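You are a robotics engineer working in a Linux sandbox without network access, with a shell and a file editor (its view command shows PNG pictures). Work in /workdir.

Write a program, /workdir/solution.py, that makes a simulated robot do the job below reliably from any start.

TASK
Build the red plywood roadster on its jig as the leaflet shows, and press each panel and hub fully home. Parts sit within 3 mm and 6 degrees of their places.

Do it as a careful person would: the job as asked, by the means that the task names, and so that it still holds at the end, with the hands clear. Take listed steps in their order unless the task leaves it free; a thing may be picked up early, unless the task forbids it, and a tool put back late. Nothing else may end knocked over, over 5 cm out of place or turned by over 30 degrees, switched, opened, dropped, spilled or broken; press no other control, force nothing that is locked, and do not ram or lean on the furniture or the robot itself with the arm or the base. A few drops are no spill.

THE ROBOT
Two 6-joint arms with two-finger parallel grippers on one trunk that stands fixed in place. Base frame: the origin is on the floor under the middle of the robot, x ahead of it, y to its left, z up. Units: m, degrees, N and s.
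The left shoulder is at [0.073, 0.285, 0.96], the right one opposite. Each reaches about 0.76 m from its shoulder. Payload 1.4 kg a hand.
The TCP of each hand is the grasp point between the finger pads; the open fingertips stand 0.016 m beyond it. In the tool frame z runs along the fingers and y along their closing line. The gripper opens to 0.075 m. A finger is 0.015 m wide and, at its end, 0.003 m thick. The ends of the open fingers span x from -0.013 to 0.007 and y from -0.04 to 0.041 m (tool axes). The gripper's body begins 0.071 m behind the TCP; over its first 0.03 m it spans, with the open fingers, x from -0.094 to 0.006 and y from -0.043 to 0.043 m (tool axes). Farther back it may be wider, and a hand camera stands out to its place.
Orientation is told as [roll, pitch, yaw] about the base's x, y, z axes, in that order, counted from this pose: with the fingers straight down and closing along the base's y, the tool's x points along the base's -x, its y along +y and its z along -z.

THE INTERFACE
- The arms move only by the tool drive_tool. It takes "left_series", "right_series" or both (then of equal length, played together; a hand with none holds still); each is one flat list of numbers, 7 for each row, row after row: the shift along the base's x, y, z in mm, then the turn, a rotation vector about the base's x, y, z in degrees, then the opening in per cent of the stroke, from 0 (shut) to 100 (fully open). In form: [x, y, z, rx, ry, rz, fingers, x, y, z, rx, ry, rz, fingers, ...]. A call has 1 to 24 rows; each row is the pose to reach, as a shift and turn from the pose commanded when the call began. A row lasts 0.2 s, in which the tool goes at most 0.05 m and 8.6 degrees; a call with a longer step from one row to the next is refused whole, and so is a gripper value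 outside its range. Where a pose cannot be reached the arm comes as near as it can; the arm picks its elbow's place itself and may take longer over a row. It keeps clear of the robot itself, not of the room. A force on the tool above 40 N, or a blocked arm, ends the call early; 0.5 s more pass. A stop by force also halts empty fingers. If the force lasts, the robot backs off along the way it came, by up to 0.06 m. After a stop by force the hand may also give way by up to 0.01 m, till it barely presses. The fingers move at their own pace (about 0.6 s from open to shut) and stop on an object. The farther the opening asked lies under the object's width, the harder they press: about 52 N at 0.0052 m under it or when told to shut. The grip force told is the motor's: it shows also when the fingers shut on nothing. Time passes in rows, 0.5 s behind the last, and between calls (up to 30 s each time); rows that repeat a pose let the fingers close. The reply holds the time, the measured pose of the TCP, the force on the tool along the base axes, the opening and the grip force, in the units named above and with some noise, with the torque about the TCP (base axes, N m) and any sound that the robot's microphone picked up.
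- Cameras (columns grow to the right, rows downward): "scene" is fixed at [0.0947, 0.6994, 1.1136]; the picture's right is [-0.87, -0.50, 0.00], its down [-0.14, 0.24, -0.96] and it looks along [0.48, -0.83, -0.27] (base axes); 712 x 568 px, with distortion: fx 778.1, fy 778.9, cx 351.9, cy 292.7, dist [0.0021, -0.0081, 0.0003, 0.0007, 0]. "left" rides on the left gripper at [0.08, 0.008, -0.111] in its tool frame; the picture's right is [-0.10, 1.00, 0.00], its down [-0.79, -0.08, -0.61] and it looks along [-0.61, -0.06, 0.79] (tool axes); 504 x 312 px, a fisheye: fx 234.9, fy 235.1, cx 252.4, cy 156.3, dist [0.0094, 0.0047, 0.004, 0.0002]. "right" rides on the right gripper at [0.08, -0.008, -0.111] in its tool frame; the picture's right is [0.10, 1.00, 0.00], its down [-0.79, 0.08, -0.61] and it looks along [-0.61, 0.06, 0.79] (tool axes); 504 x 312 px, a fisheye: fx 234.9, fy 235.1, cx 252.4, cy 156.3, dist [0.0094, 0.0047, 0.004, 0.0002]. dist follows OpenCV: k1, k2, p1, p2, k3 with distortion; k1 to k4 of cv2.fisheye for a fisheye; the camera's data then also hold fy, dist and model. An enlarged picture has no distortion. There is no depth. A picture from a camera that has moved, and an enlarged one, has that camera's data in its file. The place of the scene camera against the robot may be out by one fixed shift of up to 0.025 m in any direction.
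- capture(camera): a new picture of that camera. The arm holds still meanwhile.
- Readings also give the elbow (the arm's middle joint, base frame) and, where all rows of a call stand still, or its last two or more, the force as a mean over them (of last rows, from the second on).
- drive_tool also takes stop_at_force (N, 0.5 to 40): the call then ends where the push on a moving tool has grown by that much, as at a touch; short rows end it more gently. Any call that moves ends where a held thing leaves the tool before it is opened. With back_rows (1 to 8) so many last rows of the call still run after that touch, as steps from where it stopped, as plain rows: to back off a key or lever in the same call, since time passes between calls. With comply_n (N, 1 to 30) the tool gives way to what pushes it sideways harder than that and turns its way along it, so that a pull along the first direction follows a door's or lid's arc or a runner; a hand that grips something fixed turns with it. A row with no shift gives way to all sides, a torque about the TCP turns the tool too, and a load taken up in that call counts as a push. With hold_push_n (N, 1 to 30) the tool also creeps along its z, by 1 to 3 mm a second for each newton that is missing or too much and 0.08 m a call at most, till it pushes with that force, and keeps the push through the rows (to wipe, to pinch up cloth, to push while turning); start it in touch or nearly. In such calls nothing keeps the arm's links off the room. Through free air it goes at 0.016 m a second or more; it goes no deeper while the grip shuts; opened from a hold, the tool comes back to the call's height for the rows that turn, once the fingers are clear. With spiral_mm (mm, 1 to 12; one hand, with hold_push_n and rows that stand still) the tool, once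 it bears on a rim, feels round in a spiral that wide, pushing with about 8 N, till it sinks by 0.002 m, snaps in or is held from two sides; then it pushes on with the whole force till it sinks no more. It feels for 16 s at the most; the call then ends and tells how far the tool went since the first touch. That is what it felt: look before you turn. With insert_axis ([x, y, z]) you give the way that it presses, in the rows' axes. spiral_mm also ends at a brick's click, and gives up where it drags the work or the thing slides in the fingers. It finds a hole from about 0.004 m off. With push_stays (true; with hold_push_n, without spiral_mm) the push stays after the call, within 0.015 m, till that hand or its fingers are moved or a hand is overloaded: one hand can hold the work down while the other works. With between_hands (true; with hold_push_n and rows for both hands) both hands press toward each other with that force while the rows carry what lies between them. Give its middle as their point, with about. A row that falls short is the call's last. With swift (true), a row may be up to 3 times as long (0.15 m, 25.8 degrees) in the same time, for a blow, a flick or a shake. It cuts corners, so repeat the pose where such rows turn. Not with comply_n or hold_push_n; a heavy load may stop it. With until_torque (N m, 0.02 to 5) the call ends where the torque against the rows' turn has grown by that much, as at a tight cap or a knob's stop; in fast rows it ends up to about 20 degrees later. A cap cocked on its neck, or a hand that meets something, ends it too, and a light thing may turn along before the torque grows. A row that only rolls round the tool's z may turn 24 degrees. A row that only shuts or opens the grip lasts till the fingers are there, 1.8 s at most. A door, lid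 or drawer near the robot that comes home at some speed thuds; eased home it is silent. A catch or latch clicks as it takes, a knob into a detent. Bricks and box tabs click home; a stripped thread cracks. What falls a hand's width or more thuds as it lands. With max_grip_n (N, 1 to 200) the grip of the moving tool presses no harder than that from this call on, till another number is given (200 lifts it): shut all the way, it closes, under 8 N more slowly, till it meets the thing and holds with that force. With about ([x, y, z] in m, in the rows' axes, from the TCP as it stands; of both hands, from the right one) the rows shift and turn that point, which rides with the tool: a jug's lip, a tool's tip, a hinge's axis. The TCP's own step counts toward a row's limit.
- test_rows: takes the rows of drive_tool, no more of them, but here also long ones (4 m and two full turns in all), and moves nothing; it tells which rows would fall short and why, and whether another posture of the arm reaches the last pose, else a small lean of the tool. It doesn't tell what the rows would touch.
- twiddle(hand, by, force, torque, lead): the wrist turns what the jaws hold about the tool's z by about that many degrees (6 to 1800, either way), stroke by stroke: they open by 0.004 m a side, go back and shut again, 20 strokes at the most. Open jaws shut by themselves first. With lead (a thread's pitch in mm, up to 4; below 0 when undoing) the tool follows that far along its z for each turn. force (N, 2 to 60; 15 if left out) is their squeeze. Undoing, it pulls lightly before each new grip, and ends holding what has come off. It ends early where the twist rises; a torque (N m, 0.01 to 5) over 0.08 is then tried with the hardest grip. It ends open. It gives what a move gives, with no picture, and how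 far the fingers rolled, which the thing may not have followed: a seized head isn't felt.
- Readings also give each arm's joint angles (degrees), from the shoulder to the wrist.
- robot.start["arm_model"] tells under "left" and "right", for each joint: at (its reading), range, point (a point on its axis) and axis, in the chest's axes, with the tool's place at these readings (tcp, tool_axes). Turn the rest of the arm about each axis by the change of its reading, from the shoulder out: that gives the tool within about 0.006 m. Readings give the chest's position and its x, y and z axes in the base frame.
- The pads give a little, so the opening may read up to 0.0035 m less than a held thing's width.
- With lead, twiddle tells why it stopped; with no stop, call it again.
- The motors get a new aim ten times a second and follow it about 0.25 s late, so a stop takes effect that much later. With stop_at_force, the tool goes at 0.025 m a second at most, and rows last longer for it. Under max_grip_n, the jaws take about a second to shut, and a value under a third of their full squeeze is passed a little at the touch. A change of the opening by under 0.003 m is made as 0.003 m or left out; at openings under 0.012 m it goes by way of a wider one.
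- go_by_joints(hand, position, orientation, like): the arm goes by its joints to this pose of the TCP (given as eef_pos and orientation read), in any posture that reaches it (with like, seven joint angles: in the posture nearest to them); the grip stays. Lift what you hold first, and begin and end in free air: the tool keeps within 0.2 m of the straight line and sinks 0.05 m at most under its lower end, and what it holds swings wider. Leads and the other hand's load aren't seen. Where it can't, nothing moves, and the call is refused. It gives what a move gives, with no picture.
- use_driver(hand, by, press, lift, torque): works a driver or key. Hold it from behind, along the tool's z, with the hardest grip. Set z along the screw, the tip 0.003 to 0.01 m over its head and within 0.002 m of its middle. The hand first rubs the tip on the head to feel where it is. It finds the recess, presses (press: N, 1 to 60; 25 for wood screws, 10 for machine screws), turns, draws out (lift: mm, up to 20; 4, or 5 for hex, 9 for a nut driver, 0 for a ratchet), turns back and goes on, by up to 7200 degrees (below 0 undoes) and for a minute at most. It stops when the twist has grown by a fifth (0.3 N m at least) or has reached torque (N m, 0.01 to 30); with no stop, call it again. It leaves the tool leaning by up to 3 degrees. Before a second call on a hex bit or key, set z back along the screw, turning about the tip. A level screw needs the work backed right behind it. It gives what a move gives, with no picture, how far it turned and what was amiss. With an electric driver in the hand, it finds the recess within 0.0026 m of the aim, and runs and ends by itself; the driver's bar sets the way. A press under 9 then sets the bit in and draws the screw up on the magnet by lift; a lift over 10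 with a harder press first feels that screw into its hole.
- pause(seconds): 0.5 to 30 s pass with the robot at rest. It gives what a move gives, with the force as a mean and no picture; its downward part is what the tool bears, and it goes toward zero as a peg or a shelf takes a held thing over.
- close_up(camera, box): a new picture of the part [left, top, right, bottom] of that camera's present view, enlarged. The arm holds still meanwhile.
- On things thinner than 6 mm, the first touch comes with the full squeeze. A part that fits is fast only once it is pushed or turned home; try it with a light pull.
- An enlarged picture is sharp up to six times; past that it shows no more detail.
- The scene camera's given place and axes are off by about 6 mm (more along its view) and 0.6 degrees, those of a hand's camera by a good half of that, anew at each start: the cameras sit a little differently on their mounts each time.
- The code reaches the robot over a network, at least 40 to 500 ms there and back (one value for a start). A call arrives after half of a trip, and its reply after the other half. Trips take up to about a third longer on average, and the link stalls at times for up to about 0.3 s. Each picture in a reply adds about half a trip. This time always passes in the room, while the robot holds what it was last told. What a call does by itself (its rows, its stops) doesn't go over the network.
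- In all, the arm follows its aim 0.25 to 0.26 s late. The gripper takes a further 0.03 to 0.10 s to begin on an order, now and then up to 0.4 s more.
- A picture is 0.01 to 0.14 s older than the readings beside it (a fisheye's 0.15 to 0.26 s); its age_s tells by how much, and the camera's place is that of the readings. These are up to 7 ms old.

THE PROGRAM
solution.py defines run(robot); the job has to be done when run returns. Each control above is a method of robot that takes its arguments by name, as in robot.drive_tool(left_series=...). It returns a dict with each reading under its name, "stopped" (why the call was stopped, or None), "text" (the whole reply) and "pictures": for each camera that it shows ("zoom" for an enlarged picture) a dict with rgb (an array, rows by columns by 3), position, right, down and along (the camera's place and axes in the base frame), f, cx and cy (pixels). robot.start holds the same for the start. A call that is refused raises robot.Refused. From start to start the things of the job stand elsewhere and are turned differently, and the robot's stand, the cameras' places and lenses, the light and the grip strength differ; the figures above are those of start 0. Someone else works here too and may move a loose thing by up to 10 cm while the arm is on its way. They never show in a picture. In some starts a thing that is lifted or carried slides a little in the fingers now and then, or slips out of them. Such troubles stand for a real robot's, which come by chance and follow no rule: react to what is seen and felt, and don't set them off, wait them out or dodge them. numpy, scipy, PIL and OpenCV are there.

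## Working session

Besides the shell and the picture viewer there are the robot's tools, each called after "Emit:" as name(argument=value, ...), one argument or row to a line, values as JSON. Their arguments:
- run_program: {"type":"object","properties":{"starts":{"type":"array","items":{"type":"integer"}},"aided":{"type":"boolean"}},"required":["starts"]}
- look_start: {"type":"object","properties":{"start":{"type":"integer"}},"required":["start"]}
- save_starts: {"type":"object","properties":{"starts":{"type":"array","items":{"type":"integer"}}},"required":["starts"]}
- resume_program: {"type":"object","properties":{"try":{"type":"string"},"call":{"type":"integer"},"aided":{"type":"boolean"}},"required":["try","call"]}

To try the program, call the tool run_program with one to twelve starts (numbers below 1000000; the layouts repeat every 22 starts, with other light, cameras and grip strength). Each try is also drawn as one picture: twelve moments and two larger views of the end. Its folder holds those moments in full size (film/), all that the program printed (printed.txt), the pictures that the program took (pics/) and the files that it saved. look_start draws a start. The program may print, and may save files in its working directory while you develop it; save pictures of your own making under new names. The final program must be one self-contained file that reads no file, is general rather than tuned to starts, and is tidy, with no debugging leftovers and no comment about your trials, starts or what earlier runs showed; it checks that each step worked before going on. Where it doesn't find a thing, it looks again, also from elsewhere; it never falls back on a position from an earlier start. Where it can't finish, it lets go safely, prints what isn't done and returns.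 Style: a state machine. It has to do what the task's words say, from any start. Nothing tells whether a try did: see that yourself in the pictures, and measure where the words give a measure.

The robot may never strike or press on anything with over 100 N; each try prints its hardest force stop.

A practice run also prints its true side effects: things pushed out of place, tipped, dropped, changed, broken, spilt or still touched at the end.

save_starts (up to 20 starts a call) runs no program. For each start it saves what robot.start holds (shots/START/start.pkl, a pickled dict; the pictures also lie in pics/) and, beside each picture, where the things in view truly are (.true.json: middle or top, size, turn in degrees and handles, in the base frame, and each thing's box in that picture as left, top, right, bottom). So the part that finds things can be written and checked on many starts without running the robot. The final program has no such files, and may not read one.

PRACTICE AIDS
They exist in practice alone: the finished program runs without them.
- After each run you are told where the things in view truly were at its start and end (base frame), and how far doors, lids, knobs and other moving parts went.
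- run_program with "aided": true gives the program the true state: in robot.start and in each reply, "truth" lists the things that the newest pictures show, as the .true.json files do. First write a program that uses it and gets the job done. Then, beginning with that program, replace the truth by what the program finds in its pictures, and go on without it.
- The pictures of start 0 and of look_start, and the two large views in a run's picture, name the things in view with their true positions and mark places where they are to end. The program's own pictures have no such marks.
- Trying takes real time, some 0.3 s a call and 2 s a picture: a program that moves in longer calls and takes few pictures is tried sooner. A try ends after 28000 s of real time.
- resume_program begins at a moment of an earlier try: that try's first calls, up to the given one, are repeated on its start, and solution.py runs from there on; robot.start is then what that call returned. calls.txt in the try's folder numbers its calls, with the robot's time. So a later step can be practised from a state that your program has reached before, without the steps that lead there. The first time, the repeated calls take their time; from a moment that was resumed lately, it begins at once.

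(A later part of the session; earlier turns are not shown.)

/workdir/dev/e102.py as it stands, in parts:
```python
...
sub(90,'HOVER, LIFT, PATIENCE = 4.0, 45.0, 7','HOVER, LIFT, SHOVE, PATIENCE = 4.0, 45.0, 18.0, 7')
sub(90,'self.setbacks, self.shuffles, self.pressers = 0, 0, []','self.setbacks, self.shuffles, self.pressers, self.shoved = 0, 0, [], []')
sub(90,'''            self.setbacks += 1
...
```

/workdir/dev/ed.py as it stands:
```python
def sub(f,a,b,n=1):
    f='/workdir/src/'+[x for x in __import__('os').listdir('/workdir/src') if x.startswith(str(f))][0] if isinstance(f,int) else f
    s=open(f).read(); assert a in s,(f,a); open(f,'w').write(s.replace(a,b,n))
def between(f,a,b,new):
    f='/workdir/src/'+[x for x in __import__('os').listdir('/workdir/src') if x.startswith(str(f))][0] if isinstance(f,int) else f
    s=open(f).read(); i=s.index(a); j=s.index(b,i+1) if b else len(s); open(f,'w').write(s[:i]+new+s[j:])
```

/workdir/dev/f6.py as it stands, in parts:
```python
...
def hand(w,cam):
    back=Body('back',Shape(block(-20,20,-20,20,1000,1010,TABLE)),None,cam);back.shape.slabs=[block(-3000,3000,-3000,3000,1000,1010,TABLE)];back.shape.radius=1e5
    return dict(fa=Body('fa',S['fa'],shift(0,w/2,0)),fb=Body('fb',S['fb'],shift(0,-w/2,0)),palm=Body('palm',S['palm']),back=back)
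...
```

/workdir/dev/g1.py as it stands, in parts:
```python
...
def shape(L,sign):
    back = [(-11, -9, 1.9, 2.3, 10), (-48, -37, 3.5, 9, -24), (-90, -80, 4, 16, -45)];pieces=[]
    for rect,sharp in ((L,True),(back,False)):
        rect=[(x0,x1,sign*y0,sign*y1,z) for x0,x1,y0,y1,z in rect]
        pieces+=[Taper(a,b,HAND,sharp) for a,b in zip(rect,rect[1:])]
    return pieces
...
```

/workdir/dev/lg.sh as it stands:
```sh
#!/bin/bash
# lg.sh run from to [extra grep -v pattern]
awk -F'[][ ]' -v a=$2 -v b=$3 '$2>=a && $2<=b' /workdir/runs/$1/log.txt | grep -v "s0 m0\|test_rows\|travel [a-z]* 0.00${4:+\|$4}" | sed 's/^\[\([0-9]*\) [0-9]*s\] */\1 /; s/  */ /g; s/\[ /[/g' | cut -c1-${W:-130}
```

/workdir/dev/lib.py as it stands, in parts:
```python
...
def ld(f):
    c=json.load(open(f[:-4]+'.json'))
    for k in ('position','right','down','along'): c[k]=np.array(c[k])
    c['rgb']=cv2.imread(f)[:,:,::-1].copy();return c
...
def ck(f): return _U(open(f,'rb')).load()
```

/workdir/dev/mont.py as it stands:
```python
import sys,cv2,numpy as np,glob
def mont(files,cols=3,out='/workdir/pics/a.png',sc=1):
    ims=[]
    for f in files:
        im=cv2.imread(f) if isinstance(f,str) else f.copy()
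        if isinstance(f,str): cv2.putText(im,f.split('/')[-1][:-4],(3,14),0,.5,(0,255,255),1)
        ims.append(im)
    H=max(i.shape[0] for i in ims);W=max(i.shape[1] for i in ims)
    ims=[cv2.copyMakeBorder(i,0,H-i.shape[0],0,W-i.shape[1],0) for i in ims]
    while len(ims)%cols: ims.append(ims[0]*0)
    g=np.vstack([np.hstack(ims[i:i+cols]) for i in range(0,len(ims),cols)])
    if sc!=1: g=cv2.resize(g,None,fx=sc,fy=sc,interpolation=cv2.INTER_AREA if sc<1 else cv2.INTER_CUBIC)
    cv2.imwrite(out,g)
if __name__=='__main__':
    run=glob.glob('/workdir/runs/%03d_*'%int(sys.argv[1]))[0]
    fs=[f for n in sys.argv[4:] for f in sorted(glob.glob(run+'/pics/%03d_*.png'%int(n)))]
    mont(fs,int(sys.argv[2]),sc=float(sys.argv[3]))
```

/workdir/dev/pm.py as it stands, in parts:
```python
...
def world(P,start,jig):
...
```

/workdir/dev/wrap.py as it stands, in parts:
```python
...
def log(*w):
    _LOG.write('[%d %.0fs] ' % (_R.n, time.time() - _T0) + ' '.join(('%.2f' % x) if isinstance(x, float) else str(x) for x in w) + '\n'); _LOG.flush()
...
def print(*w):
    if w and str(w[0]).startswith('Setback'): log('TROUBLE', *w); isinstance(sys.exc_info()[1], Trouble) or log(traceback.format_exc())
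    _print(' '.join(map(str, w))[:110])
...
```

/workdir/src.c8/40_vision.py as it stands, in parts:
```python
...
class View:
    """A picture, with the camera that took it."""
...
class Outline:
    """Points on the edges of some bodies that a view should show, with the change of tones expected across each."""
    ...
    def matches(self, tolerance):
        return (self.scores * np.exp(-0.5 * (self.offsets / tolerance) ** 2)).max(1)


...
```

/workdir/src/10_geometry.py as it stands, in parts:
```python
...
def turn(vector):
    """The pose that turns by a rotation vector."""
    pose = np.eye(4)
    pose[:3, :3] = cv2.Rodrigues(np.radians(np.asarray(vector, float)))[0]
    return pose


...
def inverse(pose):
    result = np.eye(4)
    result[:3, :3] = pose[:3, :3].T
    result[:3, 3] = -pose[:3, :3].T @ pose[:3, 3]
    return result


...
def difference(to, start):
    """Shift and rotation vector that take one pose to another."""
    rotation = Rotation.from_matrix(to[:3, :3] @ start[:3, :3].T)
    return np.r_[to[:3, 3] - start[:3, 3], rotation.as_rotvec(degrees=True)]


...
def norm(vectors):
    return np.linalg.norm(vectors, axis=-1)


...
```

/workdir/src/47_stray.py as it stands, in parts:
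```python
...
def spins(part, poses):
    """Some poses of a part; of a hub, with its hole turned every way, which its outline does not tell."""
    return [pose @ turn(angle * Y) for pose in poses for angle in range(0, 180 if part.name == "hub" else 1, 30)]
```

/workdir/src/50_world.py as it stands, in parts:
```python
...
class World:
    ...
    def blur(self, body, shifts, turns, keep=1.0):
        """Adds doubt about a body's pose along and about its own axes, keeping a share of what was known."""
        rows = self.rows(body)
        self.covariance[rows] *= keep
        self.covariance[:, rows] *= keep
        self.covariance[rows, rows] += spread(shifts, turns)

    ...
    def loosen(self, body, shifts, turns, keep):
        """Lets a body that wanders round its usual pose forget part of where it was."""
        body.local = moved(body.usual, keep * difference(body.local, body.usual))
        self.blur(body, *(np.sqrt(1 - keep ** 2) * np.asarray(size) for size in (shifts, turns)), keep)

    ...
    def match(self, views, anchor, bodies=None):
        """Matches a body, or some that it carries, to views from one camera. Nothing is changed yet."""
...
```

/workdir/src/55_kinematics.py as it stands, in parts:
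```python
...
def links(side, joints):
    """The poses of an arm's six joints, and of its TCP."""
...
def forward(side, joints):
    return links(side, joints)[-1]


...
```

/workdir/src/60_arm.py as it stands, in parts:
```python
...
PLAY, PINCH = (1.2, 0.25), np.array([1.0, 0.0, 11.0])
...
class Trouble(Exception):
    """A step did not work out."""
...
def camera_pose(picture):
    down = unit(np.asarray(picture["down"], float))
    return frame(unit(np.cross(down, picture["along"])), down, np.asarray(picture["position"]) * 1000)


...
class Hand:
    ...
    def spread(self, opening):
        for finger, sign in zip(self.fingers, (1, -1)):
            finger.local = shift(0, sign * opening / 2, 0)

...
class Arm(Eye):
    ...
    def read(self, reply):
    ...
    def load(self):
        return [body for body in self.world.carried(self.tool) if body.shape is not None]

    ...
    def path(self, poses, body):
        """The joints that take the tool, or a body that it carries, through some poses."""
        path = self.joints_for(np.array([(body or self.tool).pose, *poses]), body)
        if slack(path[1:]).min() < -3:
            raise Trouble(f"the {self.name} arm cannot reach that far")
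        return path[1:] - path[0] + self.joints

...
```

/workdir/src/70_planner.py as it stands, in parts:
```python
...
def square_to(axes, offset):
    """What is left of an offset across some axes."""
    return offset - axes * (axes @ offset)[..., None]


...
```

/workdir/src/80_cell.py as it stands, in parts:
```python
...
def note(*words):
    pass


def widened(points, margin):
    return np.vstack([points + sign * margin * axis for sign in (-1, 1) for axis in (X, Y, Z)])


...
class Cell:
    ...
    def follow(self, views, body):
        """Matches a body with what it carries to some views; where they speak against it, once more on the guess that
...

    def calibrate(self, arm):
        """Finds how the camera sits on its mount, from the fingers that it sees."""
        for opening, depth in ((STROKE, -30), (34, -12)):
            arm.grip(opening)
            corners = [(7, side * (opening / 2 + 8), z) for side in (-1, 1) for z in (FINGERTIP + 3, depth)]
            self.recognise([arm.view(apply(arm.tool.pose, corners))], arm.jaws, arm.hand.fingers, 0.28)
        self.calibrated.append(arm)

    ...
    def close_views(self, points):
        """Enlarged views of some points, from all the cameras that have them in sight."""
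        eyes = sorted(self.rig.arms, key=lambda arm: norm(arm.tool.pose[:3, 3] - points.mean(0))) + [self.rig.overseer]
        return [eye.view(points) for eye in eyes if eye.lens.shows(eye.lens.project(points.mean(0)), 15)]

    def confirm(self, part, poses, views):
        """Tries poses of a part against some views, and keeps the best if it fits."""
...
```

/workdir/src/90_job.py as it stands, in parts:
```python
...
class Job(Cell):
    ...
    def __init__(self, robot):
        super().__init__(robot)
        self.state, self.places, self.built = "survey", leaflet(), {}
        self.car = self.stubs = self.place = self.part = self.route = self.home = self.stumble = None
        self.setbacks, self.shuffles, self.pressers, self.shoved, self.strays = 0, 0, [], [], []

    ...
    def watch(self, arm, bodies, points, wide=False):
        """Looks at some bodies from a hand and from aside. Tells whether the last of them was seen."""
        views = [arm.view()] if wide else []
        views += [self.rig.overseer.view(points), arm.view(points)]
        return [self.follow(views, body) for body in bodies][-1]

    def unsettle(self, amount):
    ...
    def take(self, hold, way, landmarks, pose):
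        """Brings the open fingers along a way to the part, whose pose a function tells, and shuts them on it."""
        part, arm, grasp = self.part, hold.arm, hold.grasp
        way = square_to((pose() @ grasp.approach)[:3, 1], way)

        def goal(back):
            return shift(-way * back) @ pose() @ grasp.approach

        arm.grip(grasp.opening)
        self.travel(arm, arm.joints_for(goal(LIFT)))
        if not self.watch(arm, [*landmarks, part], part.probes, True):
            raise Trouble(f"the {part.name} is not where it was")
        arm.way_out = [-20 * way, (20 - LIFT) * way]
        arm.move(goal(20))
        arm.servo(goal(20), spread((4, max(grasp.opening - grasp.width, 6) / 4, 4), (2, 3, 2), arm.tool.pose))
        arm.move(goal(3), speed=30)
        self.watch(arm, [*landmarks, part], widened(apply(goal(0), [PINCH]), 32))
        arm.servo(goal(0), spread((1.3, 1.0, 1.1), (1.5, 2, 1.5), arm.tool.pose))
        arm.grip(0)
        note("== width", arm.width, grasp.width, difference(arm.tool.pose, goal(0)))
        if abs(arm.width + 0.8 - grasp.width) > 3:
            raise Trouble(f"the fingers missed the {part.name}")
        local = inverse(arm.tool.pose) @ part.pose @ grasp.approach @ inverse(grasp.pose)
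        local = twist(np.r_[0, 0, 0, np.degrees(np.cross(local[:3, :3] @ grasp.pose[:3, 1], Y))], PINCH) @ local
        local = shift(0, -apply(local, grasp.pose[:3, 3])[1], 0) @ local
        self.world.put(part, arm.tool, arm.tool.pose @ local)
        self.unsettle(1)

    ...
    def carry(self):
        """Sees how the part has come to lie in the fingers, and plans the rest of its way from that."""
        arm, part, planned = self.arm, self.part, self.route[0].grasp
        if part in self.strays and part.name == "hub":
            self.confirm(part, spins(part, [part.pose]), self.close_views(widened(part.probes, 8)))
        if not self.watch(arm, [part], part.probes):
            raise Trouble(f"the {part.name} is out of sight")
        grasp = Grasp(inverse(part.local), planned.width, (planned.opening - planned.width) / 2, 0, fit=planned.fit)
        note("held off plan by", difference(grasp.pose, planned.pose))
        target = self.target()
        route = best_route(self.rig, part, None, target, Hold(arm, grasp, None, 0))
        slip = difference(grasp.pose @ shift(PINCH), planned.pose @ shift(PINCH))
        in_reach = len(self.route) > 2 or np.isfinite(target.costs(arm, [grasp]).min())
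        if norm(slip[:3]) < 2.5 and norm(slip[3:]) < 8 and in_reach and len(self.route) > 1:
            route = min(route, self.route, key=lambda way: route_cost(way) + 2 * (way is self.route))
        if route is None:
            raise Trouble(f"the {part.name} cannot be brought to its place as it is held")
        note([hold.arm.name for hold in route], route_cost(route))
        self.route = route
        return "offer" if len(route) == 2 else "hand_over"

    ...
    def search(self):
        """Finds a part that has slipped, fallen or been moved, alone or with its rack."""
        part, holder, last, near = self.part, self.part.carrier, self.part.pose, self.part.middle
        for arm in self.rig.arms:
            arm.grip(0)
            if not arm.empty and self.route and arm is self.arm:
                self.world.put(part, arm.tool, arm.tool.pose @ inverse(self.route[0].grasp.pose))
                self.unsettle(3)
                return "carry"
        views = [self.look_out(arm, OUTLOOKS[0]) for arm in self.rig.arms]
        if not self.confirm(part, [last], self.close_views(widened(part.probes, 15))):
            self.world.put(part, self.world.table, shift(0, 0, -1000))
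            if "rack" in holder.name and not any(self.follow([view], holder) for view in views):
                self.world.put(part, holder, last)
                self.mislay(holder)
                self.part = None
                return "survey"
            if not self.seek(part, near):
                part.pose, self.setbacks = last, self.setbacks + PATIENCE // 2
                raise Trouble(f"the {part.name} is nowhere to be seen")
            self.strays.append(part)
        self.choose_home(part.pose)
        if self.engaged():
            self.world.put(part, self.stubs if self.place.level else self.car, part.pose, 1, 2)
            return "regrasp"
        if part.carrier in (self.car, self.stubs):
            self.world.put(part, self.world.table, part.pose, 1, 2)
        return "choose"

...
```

```bash
cd /workdir; ls runs/042_start101/pics | sed -n '1,3p;600,606p'; grep -n "^113[5-8]" runs/042_start101/calls.txt | cut -c1-150; cat > dev/u1.py <<'E'
from lib import *
import re
def views_at(run, job, n0):
    out=[]
    for n in (n0+1,n0+2):
        f=glob.glob(f'{run}/pics/{n:03d}_*.png')
        if not f: return None
        c=ld(f[0]); 
        if c['rgb'].shape[1]==712: out.append(View(c,job.rig.overseer.camera))
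        else:
            arm=job.arm; arm.linkage.read(arm.joints,camera_pose(c)@inverse(arm.mount)); out.append(View(c,arm.camera))
    return out
def profile(job,hub,views,angles):
    pose,res=hub.pose,[]
    for a in angles:
        hub.pose=pose@turn(a*Y); row=[]
        for v in views:
            o=Outline(v,job.world.scene,[hub],fine=True)
            if len(o.pixels)<3: row+= [0,0]; continue
            o.search(4); w=o.weights*(norm(o.points-hub.middle)<9)
            row+=[w@o.matches(2.0),w.sum()]
        res.append(row)
    hub.pose=pose
    return np.array(res)
if __name__=='__main__':
  angles=np.arange(-90,90,5)
  for run in sys.argv[1:]:
    for line in open(run+'/log.txt'):
        m=re.match(r'\[(\d+) .*STATE carry (.*hub)',line)
        if not m: continue
        n=int(m[1]); job=ck(f'{run}/ck{n:04d}.pkl')[1]
        views=views_at(run,job,n)
        if not views: continue
        ok=job.follow(views,job.part); t=time.time()
        r=profile(job,job.part,views,angles)
        s=(r[:,0]+r[:,2])/(r[:,1]+r[:,3]+5); b=s.argmax(); far=np.abs((angles-angles[b]+90)%180-90)>=20
        print(run[-8:],n,m[2][:11],ok,'best',angles[b],'%.2f'%s[b],'at0 %.2f'%s[18],'other %.2f'%s[far].max(),'S %.0f/%.0f Z %.0f/%.0f'%tuple(r[b]),'%.1fs'%(time.time()-t))
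E
cd dev; OMP_NUM_THREADS=1 python3 u1.py ../runs/042_start10[169]
```

```text
000_left.json
000_left.png
000_right.json
1526_zoom.png
1529_zoom.json
1529_zoom.png
1530_zoom.json
1530_zoom.png
1532_zoom.json
1532_zoom.png
1135:1135 1866.1 s drive_tool
1136:1136 1866.4 s close_up
1137:1137 1866.9 s close_up
1138:1138 1869.1 s test_rows
start101 1051 rear left h False best 40 0.05 at0 0.02 other 0.04 S 0/0 Z 1/16 0.8s
start101 1215 rear right  True best -45 0.40 at0 0.17 other 0.17 S 0/0 Z 9/17 0.7s
start101 1415 rear right  False best -90 0.00 at0 0.00 other 0.00 S 0/0 Z 0/0 0.9s
start101 1574 rear right  True best -90 0.00 at0 0.00 other 0.00 S 0/0 Z 0/0 0.6s
start101 1649 rear right  True best -50 0.88 at0 0.37 other 0.48 S 36/37 Z 15/16 0.8s
start101 1719 rear right  True best -50 0.87 at0 0.33 other 0.49 S 35/38 Z 22/22 0.9s
start106 1208 rear right  False best 70 0.01 at0 0.00 other 0.00 S 0/0 Z 0/6 0.6s
start106 1353 front left  False best 0 0.29 at0 0.29 other 0.20 S 14/27 Z 4/32 0.6s
start106 1453 front right False best 30 0.24 at0 0.12 other 0.17 S 6/17 Z 4/19 0.9s
start109 1638 front left  True best 0 0.00 at0 0.00 other 0.00 S 0/0 Z 0/1 0.7s
```

```bash
cd /workdir; python3 - <<'E'
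import glob,os
run='runs/042_start101'
calls=[l.split() for l in open(run+'/calls.txt')]
pc=[int(c[0]) for c in calls if c[-1] in('close_up','capture')]
pics=sorted({int(os.path.basename(f).split('_')[0]) for f in glob.glob(run+'/pics/*.png')})
print(len(pc),len(pics),pc[:8],pics[:9],pc[-5:],pics[-5:])
E
ls runs/042_start101/pics | wc -l; ls runs/042_start101/pics | sort -n | sed -n '1,20p' | tr '\n' ' '
```

```text
825 826 [5, 6, 7, 8, 9, 11, 13, 18] [0, 6, 7, 8, 9, 11, 13, 16, 22] [1784, 1786, 1787, 1791, 1792] [1856, 1858, 1859, 1863, 1864]
1656
000_left.json 000_left.png 000_right.json 000_right.png 000_scene.json 000_scene.png 006_right.json 006_right.png 007_zoom.json 007_zoom.png 008_zoom.json 008_zoom.png 009_zoom.json 009_zoom.png 011_zoom.json 011_zoom.png 013_zoom.json 013_zoom.png 016_zoom.json 016_zoom.png 
```

```bash
cd /workdir/dev; cat >> lib.py <<'E'

import functools
@functools.cache
def picmap(run):
    calls=[l.split() for l in open(run+'/calls.txt')]
    pc=[int(c[0]) for c in calls if c[-1] in('close_up','capture')]
    pics=sorted((f for f in glob.glob(run+'/pics/*.png') if not os.path.basename(f).startswith('000')),key=lambda f:int(os.path.basename(f).split('_')[0]))
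    return dict(zip(pc[-len(pics):],pics))
E
python3 - <<'E'
s=open('u1.py').read()
s=s.replace("f=glob.glob(f'{run}/pics/{n:03d}_*.png')","f=[picmap(run)[n]] if n in picmap(run) else []")
open('u1.py','w').write(s)
E
OMP_NUM_THREADS=1 python3 u1.py ../runs/042_start10[0-3] > /tmp/a.txt & OMP_NUM_THREADS=1 python3 u1.py ../runs/042_start10[6-9] ../runs/042_start[89]* > /tmp/b.txt; wait; cat /tmp/a.txt /tmp/b.txt
```

```text
start100 977 rear left h True best 0 0.83 at0 0.83 other 0.54 S 23/24 Z 5/5 0.6s
start100 1004 rear left h True best 0 0.83 at0 0.83 other 0.32 S 14/14 Z 31/35 0.7s
start100 1083 rear right  True best 0 0.91 at0 0.91 other 0.48 S 27/27 Z 24/24 0.7s
start100 1182 front left  True best 0 0.87 at0 0.87 other 0.52 S 22/24 Z 27/27 0.8s
start100 1301 front right True best 0 0.90 at0 0.90 other 0.50 S 27/27 Z 23/23 0.7s
start101 1051 rear left h True best 0 0.81 at0 0.81 other 0.52 S 0/0 Z 22/22 0.6s
start101 1135 rear right  True best -45 0.78 at0 0.19 other 0.32 S 0/0 Z 27/29 0.6s
start101 1215 rear right  True best -45 0.87 at0 0.23 other 0.37 S 30/32 Z 25/27 0.8s
start101 1300 rear right  True best -45 0.84 at0 0.22 other 0.37 S 29/31 Z 24/27 0.8s
start101 1387 rear right  True best -50 0.83 at0 0.22 other 0.38 S 29/35 Z 26/27 0.8s
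start101 1415 rear right  True best -50 0.54 at0 0.11 other 0.27 S 11/16 Z 0/0 0.5s
start101 1495 rear right  True best -55 0.80 at0 0.19 other 0.33 S 38/43 Z 0/0 0.7s
start101 1574 rear right  True best -50 0.85 at0 0.33 other 0.50 S 34/38 Z 21/22 0.8s
start101 1649 rear right  True best -50 0.87 at0 0.33 other 0.49 S 35/38 Z 22/22 0.8s
start101 1719 rear right  True best -50 0.90 at0 0.31 other 0.47 S 38/39 Z 24/25 0.8s
start102 969 rear left h True best 0 0.83 at0 0.83 other 0.43 S 0/0 Z 24/24 0.6s
start102 1037 rear right  True best 0 0.80 at0 0.80 other 0.31 S 26/27 Z 0/0 0.6s
start102 1064 rear right  True best 0 0.90 at0 0.90 other 0.19 S 0/0 Z 46/46 0.7s
start102 1147 front left  True best 0 0.91 at0 0.91 other 0.34 S 27/28 Z 26/26 0.6s
start102 1243 front right True best 0 0.74 at0 0.74 other 0.27 S 23/25 Z 0/0 0.5s
start102 1270 front right True best 0 0.69 at0 0.69 other 0.30 S 16/19 Z 0/0 0.6s
start102 1299 front right True best 0 0.73 at0 0.73 other 0.33 S 18/20 Z 0/0 0.5s
start102 1325 front right True best 0 0.88 at0 0.88 other 0.22 S 0/0 Z 45/46 0.7s
start103 1063 rear left h True best 0 0.79 at0 0.79 other 0.47 S 0/0 Z 21/22 0.5s
start103 1136 rear right  True best 60 0.08 at0 0.00 other 0.01 S 0/0 Z 0/1 0.5s
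start103 1164 rear right  True best 0 0.80 at0 0.80 other 0.30 S 8/11 Z 38/42 0.7s
start103 1273 front left  True best -90 0.00 at0 0.00 other 0.00 S 0/0 Z 0/0 0.5s
start103 1303 front left  True best 0 0.89 at0 0.89 other 0.20 S 0/0 Z 47/48 0.5s
start103 1373 front right True best 20 0.41 at0 0.13 other 0.38 S 0/0 Z 4/5 0.5s
start103 1397 front right True best 0 0.71 at0 0.71 other 0.32 S 0/0 Z 23/27 0.4s
start106 1084 rear left h True best 0 0.84 at0 0.84 other 0.54 S 25/26 Z 4/5 0.6s
start106 1111 rear left h True best 0 0.84 at0 0.84 other 0.31 S 15/15 Z 19/21 0.6s
start106 1208 rear right  True best 0 0.91 at0 0.91 other 0.46 S 27/27 Z 24/24 0.7s
start106 1301 front left  True best 0 0.90 at0 0.90 other 0.43 S 28/28 Z 24/25 0.6s
start106 1353 front left  True best 0 0.91 at0 0.91 other 0.30 S 35/36 Z 20/20 0.6s
start106 1380 front left  True best 0 0.76 at0 0.76 other 0.23 S 4/13 Z 45/46 0.6s
start106 1453 front right True best 0 0.88 at0 0.88 other 0.38 S 30/31 Z 26/27 0.6s
start108 997 rear left h True best 0 0.81 at0 0.81 other 0.36 S 24/25 Z 0/0 0.6s
start108 1023 rear left h True best 0 0.88 at0 0.88 other 0.46 S 16/16 Z 42/45 0.7s
start108 1109 rear right  True best 0 0.90 at0 0.90 other 0.43 S 30/30 Z 22/22 0.6s
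start108 1222 front left  True best 0 0.87 at0 0.87 other 0.39 S 26/29 Z 27/27 0.7s
start108 1298 front right True best 0 0.87 at0 0.87 other 0.41 S 30/33 Z 23/23 0.6s
start109 1025 rear left h True best -15 0.61 at0 0.48 other 0.58 S 8/9 Z 0/0 0.5s
start109 1052 rear left h True best 0 0.80 at0 0.80 other 0.38 S 13/13 Z 35/41 0.7s
start109 1147 rear right  True best 0 0.83 at0 0.83 other 0.45 S 0/0 Z 24/25 0.5s
start109 1253 front left  True best 45 0.82 at0 0.25 other 0.35 S 0/0 Z 24/24 0.5s
start109 1372 front left  True best 45 0.83 at0 0.22 other 0.35 S 21/26 Z 26/27 0.8s
start109 1451 front left  True best 45 0.82 at0 0.23 other 0.36 S 20/25 Z 26/26 0.8s
start109 1543 front left  True best 45 0.80 at0 0.26 other 0.35 S 20/25 Z 25/27 0.8s
start109 1638 front left  True best 45 0.81 at0 0.25 other 0.34 S 21/25 Z 25/26 0.8s
start109 1670 front left  True best 40 0.70 at0 0.43 other 0.46 S 23/29 Z 8/10 0.7s
start109 1804 front left  True best 40 0.80 at0 0.42 other 0.55 S 20/25 Z 18/18 0.8s
start109 1883 front left  True best 40 0.81 at0 0.42 other 0.55 S 21/26 Z 22/22 0.8s
start109 1957 front left  True best 40 0.81 at0 0.39 other 0.53 S 20/25 Z 21/21 0.8s
_start89 1017 rear left h True best 0 0.81 at0 0.81 other 0.52 S 3/3 Z 24/24 0.5s
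_start89 1111 rear right  True best 0 0.83 at0 0.83 other 0.63 S 1/1 Z 23/23 0.5s
_start89 1163 rear right  True best 0 0.92 at0 0.92 other 0.39 S 44/45 Z 30/30 0.8s
_start89 1189 rear right  True best -5 0.46 at0 0.44 other 0.32 S 9/15 Z 0/0 0.5s
_start89 1213 rear right  True best 0 0.83 at0 0.83 other 0.28 S 8/10 Z 38/41 0.7s
_start89 1279 front left  True best 0 0.82 at0 0.82 other 0.53 S 4/4 Z 21/21 0.5s
_start89 1342 front right True best -75 0.68 at0 0.49 other 0.62 S 12/12 Z 0/0 0.4s
_start89 1368 front right True best 0 0.75 at0 0.75 other 0.32 S 0/0 Z 24/27 0.4s
_start95 1071 rear left h True best 0 0.81 at0 0.81 other 0.74 S 22/22 Z 1/1 0.6s
_start95 1100 rear left h True best 0 0.86 at0 0.86 other 0.67 S 23/25 Z 24/25 0.5s
_start95 1190 rear right  True best 0 0.90 at0 0.90 other 0.60 S 25/25 Z 23/23 0.6s
_start95 1302 front left  True best 0 0.88 at0 0.88 other 0.51 S 18/19 Z 26/26 0.6s
_start95 1401 front right True best 0 0.90 at0 0.90 other 0.52 S 26/27 Z 26/26 0.6s
_start96 990 rear left h True best 0 0.84 at0 0.84 other 0.37 S 0/0 Z 26/27 0.5s
_start96 1065 rear right  True best 0 0.84 at0 0.84 other 0.35 S 0/0 Z 26/26 0.6s
_start96 1148 front left  True best 0 0.57 at0 0.57 other 0.39 S 7/7 Z 0/0 0.5s
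_start96 1174 front left  True best 0 0.75 at0 0.75 other 0.56 S 25/29 Z 0/0 0.6s
_start96 1202 front left  True best 0 0.89 at0 0.89 other 0.67 S 24/25 Z 27/28 0.5s
_start96 1262 front right True best 0 0.68 at0 0.68 other 0.54 S 17/20 Z 0/0 0.5s
_start96 1288 front right True best 10 0.73 at0 0.71 other 0.71 S 13/15 Z 6/6 0.5s
_start96 1312 front right True best 0 0.71 at0 0.71 other 0.42 S 0/0 Z 16/18 0.4s
```

```bash
cd /workdir/dev; cat > u2.py <<'E'
from u1 import *
angles=np.arange(-90,90,5)
for run in sys.argv[1:]:
    data=pickle.load(open(run+'/data.pkl','rb')); sends=[d for d in data if d[2]=='send']
    st=[(int(m[1]),m[2],m[3]) for m in (re.match(r'\[(\d+) .*STATE (\w+) (.*) t=',l) for l in open(run+'/log.txt')) if m]
    pm=picmap(run)
    for (n,state,name),(n2,_,_) in zip(st,st[1:]):
        if 'hub' not in name or state not in('pick','offer','spin'): continue
        job=ck(f'{run}/ck{n:04d}.pkl')[1]; part=job.part
        groups=[]
        for k in range(n+1,n2+1):
            if k in pm:
                if groups and groups[-1][-1]==k-1 and not (len(groups[-1])>=2 and ld(pm[k-1])['rgb'].shape[1]==504 and 'zoom' in pm[k-1]): groups[-1].append(k)
                else: groups.append([k])
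        out=[]
        for gi,g in enumerate(groups[:2] if state!='offer' else groups[:1]+groups[2:4]):
            last=[d for d in sends if d[0]<=g[0]]
            for a in job.rig.arms:
                mine=[d for d in last if d[1]==a.name]
                if mine and mine[-1][0]>n:
                    a.joints=mine[-1][5]; a.linkage.read(a.joints,forward(a.side,a.joints)); job.world.loosen(a.play,*PLAY,0.3)
                    for limb,pose in zip(a.limbs,links(a.side,a.joints+a.linkage.offsets)[1:]): limb.local=pose
            arm=job.arm if state!='spin' else next(a for a in job.rig.arms if a.name==last[-1][1])
            if state!='offer': arm.hand.spread(33 if state=='pick' else 17)
            views=[]
            for k in g:
                c=ld(pm[k])
                if c['rgb'].shape[1]==712: views.append(View(c,job.rig.overseer.camera))
                else:
                    if norm(camera_pose(c)[:3,3]-arm.camera.pose[:3,3])>40: continue
                    arm.linkage.read(arm.joints,camera_pose(c)@inverse(arm.mount)); views.append(View(c,arm.camera))
            if not views: continue
            job.follow(views,job.car if state=='offer' else part.carrier); ok=job.follow(views,part)
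            r=profile(job,part,views,angles)
            s=r[:,0::2].sum(1)/(r[:,1::2].sum(1)+5); b=s.argmax()
            out.append('%s%+d %.2f/%.2f w%.0f'%('' if ok else 'X',angles[b],s[b],s[18],r[b,1::2].sum())+('  <<<' if s[b]>.55 and s[b]-s[18]>.25 else ''))
        print(run[-8:],n,state,' | '.join(out),flush=True)
E
OMP_NUM_THREADS=1 python3 u2.py ../runs/042_start10[0-3] ../runs/042_start96 > /tmp/a.txt 2>&1 & OMP_NUM_THREADS=1 python3 u2.py ../runs/042_start10[6-9] ../runs/042_start89 ../runs/042_start95 > /tmp/b.txt 2>&1; wait; cat /tmp/a.txt /tmp/b.txt | grep -v "offer.*<<<" | cut -c6-
```

```text
100 957 pick +0 0.71/0.71 w24 | +0 0.71/0.71 w24
100 1006 offer +0 0.76/0.76 w60 | +0 0.68/0.68 w19 | +0 0.76/0.76 w37
100 1047 spin +5 0.72/0.70 w21 | +0 0.71/0.71 w21
100 1068 pick +0 0.74/0.74 w30 | +0 0.74/0.74 w30
100 1085 offer +0 0.82/0.82 w33 | +0 0.78/0.78 w23 | +0 0.71/0.71 w16
100 1121 spin +0 0.71/0.71 w20 | +0 0.70/0.70 w22
100 1144 spin +5 0.71/0.69 w26 | +0 0.73/0.73 w24
100 1163 pick +0 0.73/0.73 w37 | +0 0.75/0.75 w35
100 1184 offer +0 0.88/0.88 w77 | +0 0.83/0.83 w28 | +0 0.85/0.85 w28
100 1262 spin +0 0.58/0.58 w22 | -5 0.54/0.48 w17
100 1286 pick +0 0.70/0.70 w33 | +0 0.71/0.71 w33
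100 1303 offer +0 0.86/0.86 w44 | +0 0.80/0.80 w34 | +0 0.76/0.76 w31
101 1008 spin +70 0.24/0.13 w8 | +80 0.42/0.30 w10
101 1028 pick +10 0.45/0.36 w11 | +10 0.48/0.45 w12
101 1053 offer +0 0.80/0.80 w22 | +0 0.80/0.80 w20 | +0 0.80/0.80 w23
101 1093 spin +65 0.44/0.18 w9 | +75 0.31/0.03 w7
101 1117 pick -50 0.50/0.14 w15 | -55 0.55/0.06 w14  <<<
102 929 spin +5 0.65/0.64 w24 | +0 0.48/0.48 w21
102 949 pick +0 0.74/0.74 w34 | +0 0.59/0.59 w14
102 971 offer +0 0.81/0.81 w74 | +0 0.84/0.84 w26 | +0 0.78/0.78 w20
102 1018 pick +0 0.68/0.68 w22 | +0 0.69/0.69 w21
102 1066 offer +0 0.44/0.44 w11 | +0 0.81/0.81 w37 | +0 0.58/0.58 w19
102 1110 spin +0 0.71/0.71 w24 | +0 0.67/0.67 w21
102 1130 pick +0 0.80/0.80 w43 | +0 0.80/0.80 w42
102 1149 offer +0 0.91/0.91 w75 | +0 0.83/0.83 w29 | +5 0.42/0.40 w7
102 1217 pick +0 0.67/0.67 w22 | +0 0.67/0.67 w32
102 1327 offer +0 0.30/0.30 w21 | +0 0.75/0.75 w44 | +0 0.63/0.63 w25
103 1017 spin +75 0.31/0.17 w4 | -70 0.11/0.05 w1
103 1037 pick -5 0.48/0.40 w11 | +5 0.53/0.51 w11
103 1065 offer +0 0.76/0.76 w20 | +0 0.78/0.78 w22 | +0 0.79/0.79 w21
103 1115 pick -70 0.18/0.11 w15 | -70 0.13/0.05 w3
103 1166 offer +0 0.83/0.83 w45 | +0 0.78/0.78 w42 | +0 0.68/0.68 w34
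103 1253 pick -10 0.29/0.21 w9 | -10 0.09/0.00 w4
103 1305 offer +5 0.64/0.63 w38 | +0 0.84/0.84 w71 | +0 0.78/0.78 w77
103 1355 pick +85 0.40/0.31 w6 | -20 0.15/0.09 w3
103 1399 offer +0 0.83/0.83 w53 | +0 0.84/0.84 w29 | +0 0.78/0.78 w20
t96 912 spin +5 0.76/0.75 w20 | +5 0.74/0.71 w21
t96 933 spin +0 0.74/0.74 w22 | +0 0.73/0.73 w19
t96 952 spin +5 0.63/0.61 w24 | +0 0.72/0.72 w19
t96 973 pick +0 0.75/0.75 w34 | +0 0.67/0.67 w15
t96 992 offer +0 0.86/0.86 w53 | +0 0.82/0.82 w26
t96 1027 spin +0 0.74/0.74 w20 | +0 0.67/0.67 w16
t96 1048 pick +0 0.72/0.72 w29 | +5 0.49/0.49 w12
t96 1067 offer +0 0.84/0.84 w54 | +0 0.71/0.71 w30 | +0 0.72/0.72 w31
t96 1110 spin +0 0.52/0.52 w16 | +0 0.59/0.59 w16
t96 1131 pick +0 0.56/0.56 w18 | -60 0.07/0.03 w1
t96 1204 offer +5 0.77/0.77 w51 | +0 0.83/0.83 w26 | +0 0.83/0.83 w26
t96 1244 pick +0 0.57/0.57 w16 | +0 0.58/0.58 w17
t96 1314 offer +0 0.78/0.78 w22 | +0 0.68/0.68 w20 | +0 0.67/0.67 w21
106 1068 pick +0 0.72/0.72 w23 | +0 0.74/0.74 w21
106 1113 offer +0 0.75/0.75 w58 | +0 0.73/0.73 w25 | +0 0.80/0.80 w30
106 1162 spin +0 0.73/0.73 w24 | +0 0.73/0.73 w21
106 1185 pick +0 0.76/0.76 w31 | +0 0.76/0.76 w32
106 1210 offer +0 0.81/0.81 w31 | +0 0.82/0.82 w26 | +0 0.78/0.78 w22
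106 1259 spin +0 0.73/0.73 w26 | +0 0.74/0.74 w21
106 1279 pick +0 0.76/0.76 w32 | +0 0.78/0.78 w34
106 1303 offer 
106 1333 pick +0 0.89/0.89 w88 | +0 0.91/0.91 w70
106 1384 offer +0 0.70/0.70 w59 | +0 0.72/0.72 w20 | +0 0.79/0.79 w25
106 1429 pick +0 0.68/0.68 w29 | +0 0.70/0.70 w29
106 1455 offer +0 0.84/0.84 w46 | +0 0.74/0.74 w31 | +0 0.70/0.70 w22
108 979 pick +0 0.63/0.63 w29 | +0 0.75/0.75 w22
108 1025 offer +0 0.81/0.81 w43 | +0 0.80/0.80 w38 | +0 0.72/0.72 w35
108 1067 spin +0 0.80/0.80 w28 | +0 0.59/0.59 w12
108 1087 pick +0 0.73/0.73 w28 | +0 0.73/0.73 w27
108 1111 offer +0 0.77/0.77 w23 | +0 0.74/0.74 w22 | +0 0.71/0.71 w18
108 1156 spin +0 0.69/0.69 w27 | +0 0.75/0.75 w22
108 1180 spin +0 0.64/0.64 w18 | +5 0.56/0.50 w12
108 1202 pick +0 0.74/0.74 w39 | +0 0.75/0.75 w40
108 1224 offer +0 0.88/0.88 w75 | +0 0.84/0.84 w28 | +0 0.75/0.75 w20
108 1274 pick +0 0.65/0.65 w23 | +0 0.68/0.68 w24
108 1300 offer +0 0.84/0.84 w35 | +0 0.78/0.78 w28 | +0 0.74/0.74 w24
109 1009 pick -35 0.25/0.13 w4 | +5 0.22/0.16 w7
109 1054 offer +0 0.69/0.69 w41 | +0 0.76/0.76 w34 | +0 0.86/0.86 w41
109 1104 spin -80 0.68/0.62 w11 | -90 0.66/0.64 w12
109 1125 pick +0 0.71/0.71 w23 | +0 0.68/0.68 w19
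109 1149 offer +0 0.85/0.85 w37 | +0 0.80/0.80 w24 | +0 0.69/0.69 w14
109 1197 spin +60 0.63/0.57 w15 | -20 0.16/0.05 w6
109 1217 spin -70 0.20/0.08 w12 | +40 0.25/0.12 w5
109 1237 pick +55 0.57/0.19 w15  <<< | +55 0.58/0.09 w15  <<<
t89 970 spin +40 0.39/0.30 w14 | +0 0.37/0.37 w8
t89 991 pick +5 0.44/0.42 w11 | -5 0.51/0.50 w15
t89 1019 offer +0 0.83/0.83 w27 | +0 0.80/0.80 w20 | +0 0.79/0.79 w20
t89 1065 spin +15 0.38/0.31 w5 | -90 0.35/0.26 w9
t89 1088 pick -10 0.56/0.55 w17 | +5 0.61/0.57 w15
t89 1113 offer +0 0.90/0.90 w69 | +0 0.84/0.84 w26 | +0 0.77/0.77 w26
t89 1215 offer +0 0.68/0.68 w60 | +0 0.82/0.82 w36 | +0 0.59/0.59 w42
t89 1260 pick -5 0.37/0.17 w10 | +15 0.49/0.33 w15
t89 1281 offer +0 0.80/0.80 w36 | +0 0.81/0.81 w24 | +0 0.80/0.80 w22
t89 1322 pick +15 0.39/0.29 w7 | +80 0.42/0.36 w8
t89 1370 offer +0 0.89/0.89 w73 | +0 0.84/0.84 w29 | +0 0.78/0.78 w26
t95 1049 pick -5 0.74/0.73 w19 | -5 0.71/0.70 w19
t95 1102 offer +0 0.88/0.88 w61 | +0 0.83/0.83 w25 | +0 0.82/0.82 w24
t95 1152 spin +0 0.59/0.59 w27 | +0 0.73/0.73 w18
t95 1174 pick +5 0.74/0.73 w31 | +0 0.75/0.75 w30
t95 1192 offer +0 0.78/0.78 w29 | +0 0.81/0.81 w25 | +0 0.79/0.79 w24
t95 1246 spin +5 0.65/0.61 w26 | +0 0.74/0.74 w23
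t95 1264 spin +15 0.75/0.73 w21 | +10 0.76/0.73 w19
t95 1284 pick -5 0.79/0.76 w34 | -5 0.79/0.79 w32
t95 1304 offer +0 0.88/0.88 w76 | +0 0.85/0.85 w29 | +0 0.85/0.85 w29
t95 1362 spin +0 0.73/0.73 w21 | +35 0.09/0.08 w2
t95 1383 pick +0 0.70/0.70 w35 | +0 0.72/0.72 w33
t95 1403 offer +0 0.80/0.80 w73 | +0 0.87/0.87 w57 | +0 0.85/0.85 w51
```

```bash
cd /workdir/dev; cat > _e.py <<'E'
from ed import *
sub(80,'''    def calibrate(self, arm):''','''    def find_spin(self, hub, views):
        """Sees how a hub's hole is turned, which its rim does not tell, and takes that over if it is clearly new."""
        pose, scores = hub.pose, {}
        for angle in range(-90, 90, 5):
            hub.pose = pose @ turn(angle * Y)
            totals = np.array([0.0, 5.0])
            for outline in (Outline(view, self.world.scene, [hub], fine=True) for view in views):
                weights = outline.weights * (norm(outline.points - hub.middle) < 9)
                if weights.any():
                    totals += weights @ outline.search(4).matches(2.0), weights.sum()
            scores[angle] = totals[0] / totals[1]
        best, hub.pose = max(scores, key=scores.get), pose
        note("  spin", best, scores[best], scores[0])
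        if scores[best] > max(0.5, scores[0] + 0.3):
            hub.pose = pose @ turn(best * Y)
            self.world.blur(hub, 0.3, (1, 6, 1))
            self.follow(views, hub)

    def calibrate(self, arm):''')
sub(90,'''        return [self.follow(views, body) for body in bodies][-1]
''','''        seen = [self.follow(views, body) for body in bodies][-1]
        if seen and bodies[-1].name == "hub" and self.state in ("spin", "pick", "carry"):
            self.find_spin(bodies[-1], views)
        return seen
''')
sub(90,'''        way = square_to((pose() @ grasp.approach)[:3, 1], way)

        def goal(back):
''','''        way, planned = square_to((pose() @ grasp.approach)[:3, 1], way), pose()

        def goal(back):
            if norm(difference(pose(), planned)[3:]) > 18:
                raise Trouble(f"the {part.name} is turned otherwise than was thought")
''')
sub(90,'''        if part in self.strays and part.name == "hub":
            self.confirm(part, spins(part, [part.pose]), self.close_views(widened(part.probes, 8)))
''','')
sub(90,'''            self.strays.append(part)
''','')
sub(90,"self.setbacks, self.shuffles, self.pressers, self.shoved, self.strays = 0, 0, [], [], []","self.setbacks, self.shuffles, self.pressers, self.shoved = 0, 0, [], []")
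E
python3 _e.py; cd ..; grep -n strays src/*; dev/sum.sh runs/042_start106 runs/042_start89 | tail -50 | grep -n "hub\|!!\|##"; W=150 dev/lg.sh 042_start106 1301 1384 "see \|servo" | head -50
```

```text
1:## runs/042_start106
15: 1068 rear left hub 25.30 rll. 20* =>[ 0.1 0.2 -0. 0.1 -0. 0. ]
16: 1162 rear right hub 12.20 rr spun0+0
17: 1185 rear right hub 10.60 rr... 32* =>[ 0. -0. -0.1 -0. -0. -0. ]
18: 1259 front left hub 17.90 rr spun-0-0
19: 1279 front left hub 14.00 rr
20:      !! 1306 TROUBLE Setback in offer: the right arm stopped: stopped in row 7 (right hand): the held thing left the tool; the commanded pose i
22: 1333 front left hub 27.70 rll^ 14* =>[-0. 0.2 -0. 0. -0. 0. ]
23: 1429 front right hub 9.40 rr. 20* =>[-0. -0. -0.1 -0. 0. -0. ]
24:## runs/042_start89
38:  970 rear left hub 14.10 ll spun0+2
39:  991 rear left hub 12.30 ll^ 14* =>[ 0. 0. -0.1 0.1 -0. 0.1]
40: 1065 rear right hub 20.30 rr spun0-0
41: 1088 rear right hub 19.20 rr^....
42:      !! 1159 TROUBLE Setback in let_go: the rear right hub is not in its place
44: 1260 front left hub 16.70 ll^ 14* =>[ 0. 0. -0. 0.1 0. 0. ]
45: 1322 front right hub 24.30 rll. 20* =>[ 0. 0. 0. 0. 0. -0.]
1301 STATE carry front left hub t=1717
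1303 held off plan by [0.74 0.6 0.31 0.01 0.78 0.39]
1303 ['right', 'right'] 12.82
1303 STATE offer front left hub t=1717
1306 !! drive_tool stopped in row 7 (right hand): the held thing left the tool; the commanded pose is now the measured one ['stopped in row 7 (right h
1306 TROUBLE Setback in offer: the right arm stopped: stopped in row 7 (right hand): the held thing left the tool; the commanded pose is now the measu
1306 STATE recover front left hub t=1721
1306 STATE search front left hub t=1721
1321 confirm 0.16 180 [496.35 -252.5 884.66] [0.66 -0.27 0.7 ]
1333 spot [478.31 -263.88 759.58] 55
1333 confirm 0.89 273 [476.98 -263.59 759.89] [-0. 1. 0.]
1333 confirm 0.89 272 [477.13 -263.58 759.92] [-0. 1. 0.]
1333 confirm 0.71 266 [477.28 -263.78 759.93] [-0. 1. -0.]
1333 confirm 0.69 256 [477.35 -263.84 759.95] [-0. 1. -0.]
1333 confirm 0.72 269 [476.8 -263.62 759.91] [-0. 1. -0.]
1333 confirm 0.73 259 [476.75 -263.46 760.02] [0. 1. -0.]
1333 lay [0. 0. -0.62 -0.07 0.22 -0. ]
1333 STATE choose front left hub t=1746
1333 == front left hub 27.70 ['right', 'left', 'left']
1333 STATE pick front left hub t=1746
1351 == width 24.60 26 [0.42 0.18 -0. 0.12 -0.11 0. ]
1353 STATE carry front left hub t=1788
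1355 confirm 0.80 165 [475.58 -263.31 802.5 ] [0.01 1. -0.01]
1355 confirm 0.57 165 [475.69 -263.1 802.36] [0.02 1. -0.01]
1355 confirm 0.56 166 [475.6 -263.3 802.49] [0.01 1. 0. ]
1355 confirm 0.50 163 [475.08 -264.34 803.29] [0. 1. 0.]
1355 confirm 0.55 169 [475.44 -263.59 802.7 ] [0. 1. 0.01]
1355 confirm 0.55 164 [475.28 -263.96 802.98] [-0. 1. 0.01]
1357 held off plan by [0.54 -0.3 -0.33 -0.84 2.32 -0.39]
1357 ['right', 'left', 'left'] 23.95
1357 STATE hand_over front left hub t=1788
1375 == width 24.60 26 [0.06 -0.85 0.29 -0.1 -0.38 -0.16]
1380 STATE carry front left hub t=1829
1382 confirm 0.66 93 [388.43 -2.57 908.84] [-0.05 0.28 0.96]
1382 confirm 0.67 93 [388.42 -2.57 908.83] [-0.05 0.28 0.96]
1382 confirm 0.37 75 [388.64 -1.49 908.46] [-0.86 0.27 0.42]
1382 confirm 0.27 79 [389.29 0.16 907.1 ] [-0.96 0.27 -0.06]
1382 confirm 0.26 79 [389.45 1.15 907.56] [-0.78 0.32 -0.53]
1382 confirm 0.65 94 [388.35 -2.88 908.92] [0.05 0.28 -0.96]
1384 held off plan by [-1.07 -2.57 -0.67 -0.24 0.61 -0.29]
1384 ['left', 'left'] 4.41
1384 STATE offer front left hub t=1829
```

```bash
cd /workdir; W=150 dev/lg.sh 042_start89 1113 1262 "see chassis\|servo\|see hub [SF]" | head -70
```

```text
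1113 see hub Z q0.92 s71 m3 [-1. -0.3 0.4 -0. 0.3 0.1]
1113 held off plan by [-0.37 0.21 0.76 -0.1 0.39 -0.24]
1113 ['right', 'right'] 13.41
1113 STATE offer rear right hub t=1533
1120 see hub Z q0.99 s98 m3 [0. -0.2 0. -0.1 0.1 -0.3]
1122 see wheel Z q0.85 s121 m1 [-0.5 -0.1 0. -0.1 1.5 0. ]
1122 wheel there 0.84 121.00
1125 see hub Z q0.93 s103 m1 [-0.2 0.1 0.2 -0.2 -0.1 -0.2]
1131 see hub Z q0.78 s98 m0 [-0.1 0. 0.1 -0.3 0. -0.3]
1134 see hub Z q0.82 s103 m0 [-0.1 0. 0.1 -0. 0.1 -0. ]
1134 STATE insert rear right hub t=1559
1137 see hub Z q0.67 s69 m0 [-0. -0. 0. 0.1 0. -0. ]
1137 gate 8.50 [-0.1 -6.7 0.4 -0.3 -0.5 -3. ] [1.18 0.22 -0.09]
1140 chamfer -1.00 [-2.1 -3.5 -0.2 -0.2 -0.6 -3.1] [0.7 0.8 -2.8]
1142 see hub Z q1.00 s22 m0 [-0. 0. -0. -0. 0. 0.]
1142 gate 8.50 [-0.3 -3. 0.5 -0.2 -0.6 -2.9] [0.7 0.8 -2.8]
1146 see hub Z q1.00 s22 m0 [-0. 0. -0. 0. 0. 0.1]
1146 gate end [-0.3 -1.5 0.5 -0.1 -0.6 -2.7] [0.53 -2.5 -0.74]
1146 STATE press rear right hub t=1572
1148 == push 14 False [0.1 0.4 -1.1 -0.1 -0.9 -2.8] 24.30
1150 == push 20 False [1.7 1.8 -1.3 -0. -1.1 -3.1] 24.30
1152 == push 26 False [2.2 7. -0.6 0.2 -1.4 -2.7] 24.30
1154 !! drive_tool stopped in row 9 (right hand): the arm was blocked (hand on something outside); the commanded pose is now the measured one ['stoppe
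1154 == push 32 False [1.4 8.8 0.2 0.3 -1.8 -2.5] 24.30
1154 STATE let_go rear right hub t=1586
1159 TROUBLE Setback in let_go: the rear right hub is not in its place
1159 STATE recover rear right hub t=1589
1162 see hub Z q0.05 s102 m0 BAD [-0.1 0.2 0. 0. 0. -0. ]
1162 see hub Z q1.00 s94 m5 [1.1 -5.5 -1.2 5. 0.1 4.8]
1163 STATE carry rear right hub t=1598
1165 see hub Z q0.99 s98 m1 [-0.1 -0.4 0.2 -0.2 -0. -0.3]
1165 held off plan by [-0.86 7.31 1.13 -4.77 0.32 -4.77]
1165 ['right', 'left', 'right', 'right'] 49.56
1165 STATE hand_over rear right hub t=1598
1169 see hub Z q0.87 s43 m1 [-0.2 0.3 -0.3 -0.1 -0.2 0.2]
1176 see hub Z q0.91 s14 m2 [-1.3 0.2 1.1 0. 0.1 0. ]
1180 see hub Z q0.94 s21 m0 [-0.3 0.2 0.1 -0.1 -0. 0. ]
1183 == width 4.90 6 [0.39 0.36 0.39 -0.07 0.14 -0.18]
1189 STATE carry rear right hub t=1639
1191 see hub Z q0.90 s28 m1 [0.2 0.7 0.4 -0.1 -0. -0.2]
1191 held off plan by [-0.3 0.1 -0.33 0.17 0.01 0.15]
1191 ['left', 'right', 'right'] 31.71
1191 STATE hand_over rear right hub t=1639
1196 see hub Z q0.96 s4 m0 BAD [-0. -0. -0. -0. -0. 0.]
1202 see hub Z q0.83 s87 m1 [0.1 -0.2 0.1 0.1 0.1 0.4]
1206 see hub Z q0.91 s84 m3 [-0. 1. -0.7 0.5 -0.1 0.1]
1208 == width 24.30 26 [-0.61 -0.47 -0.2 -0.17 0.24 -0.3 ]
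1213 STATE carry rear right hub t=1682
1215 see hub Z q0.95 s86 m1 [0.1 -0.2 -0. 0.4 -0.3 0.1]
1215 held off plan by [-0.05 -0.3 0. 0.3 0.14 -0.02]
1215 ['right', 'right'] 12.60
1215 STATE offer rear right hub t=1682
1222 see hub Z q0.58 s27 m0 [-0.1 0.1 0. -0. -0. -0. ]
1224 see wheel Z q0.90 s467 m5 [0.1 -0.8 -0.7 1.7 5.4 -3.3]
1224 wheel there 0.89 466.68
1227 see hub Z q0.91 s78 m4 [-0.1 -0.8 0.2 0. -0. -0.3]
1233 see hub Z q0.81 s81 m1 [0. -0.1 0. 0.2 -0. -0.2]
1233 STATE insert rear right hub t=1708
1236 see hub Z q0.90 s83 m0 [0.1 0.1 -0. -0.2 0. -0.2]
1236 gate 8.50 [0.1 -8.1 0.3 -0.8 0.4 -3. ] [-1.94 -3.95 2.36]
1237 swept -1.00 0.50 [-1.7 -6.2 1.4 -0.7 -0.1 -1.2] [0.61 -0.08 -1.13]
1240 see hub Z q0.94 s71 m0 [-0.1 -0.2 0. -0. 0. -0.1]
1240 gate 8.50 [0.3 -3. 0.4 -1.7 -0.4 -2.1] [-0.09 -2.17 0.01]
1244 see hub Z q0.93 s68 m0 [0. -0. 0. 0.1 0. -0.1]
1244 gate end [0.3 -2.6 0.2 0.4 0.3 -1.6] [-1.38 -5.42 1.51]
1244 STATE press rear right hub t=1722
1246 == push 14 False [0.3 -2.3 -1.1 0.3 0.3 -1.9] 24.30
1248 == push 20 False [0.3 -1.6 -1.3 0.2 0.3 -2. ] 24.30
1250 !! drive_tool None ['heard: snap']
1250 == push 26 True [-0.1 -0.6 -1. 0.4 0.2 -2. ] 24.30
```

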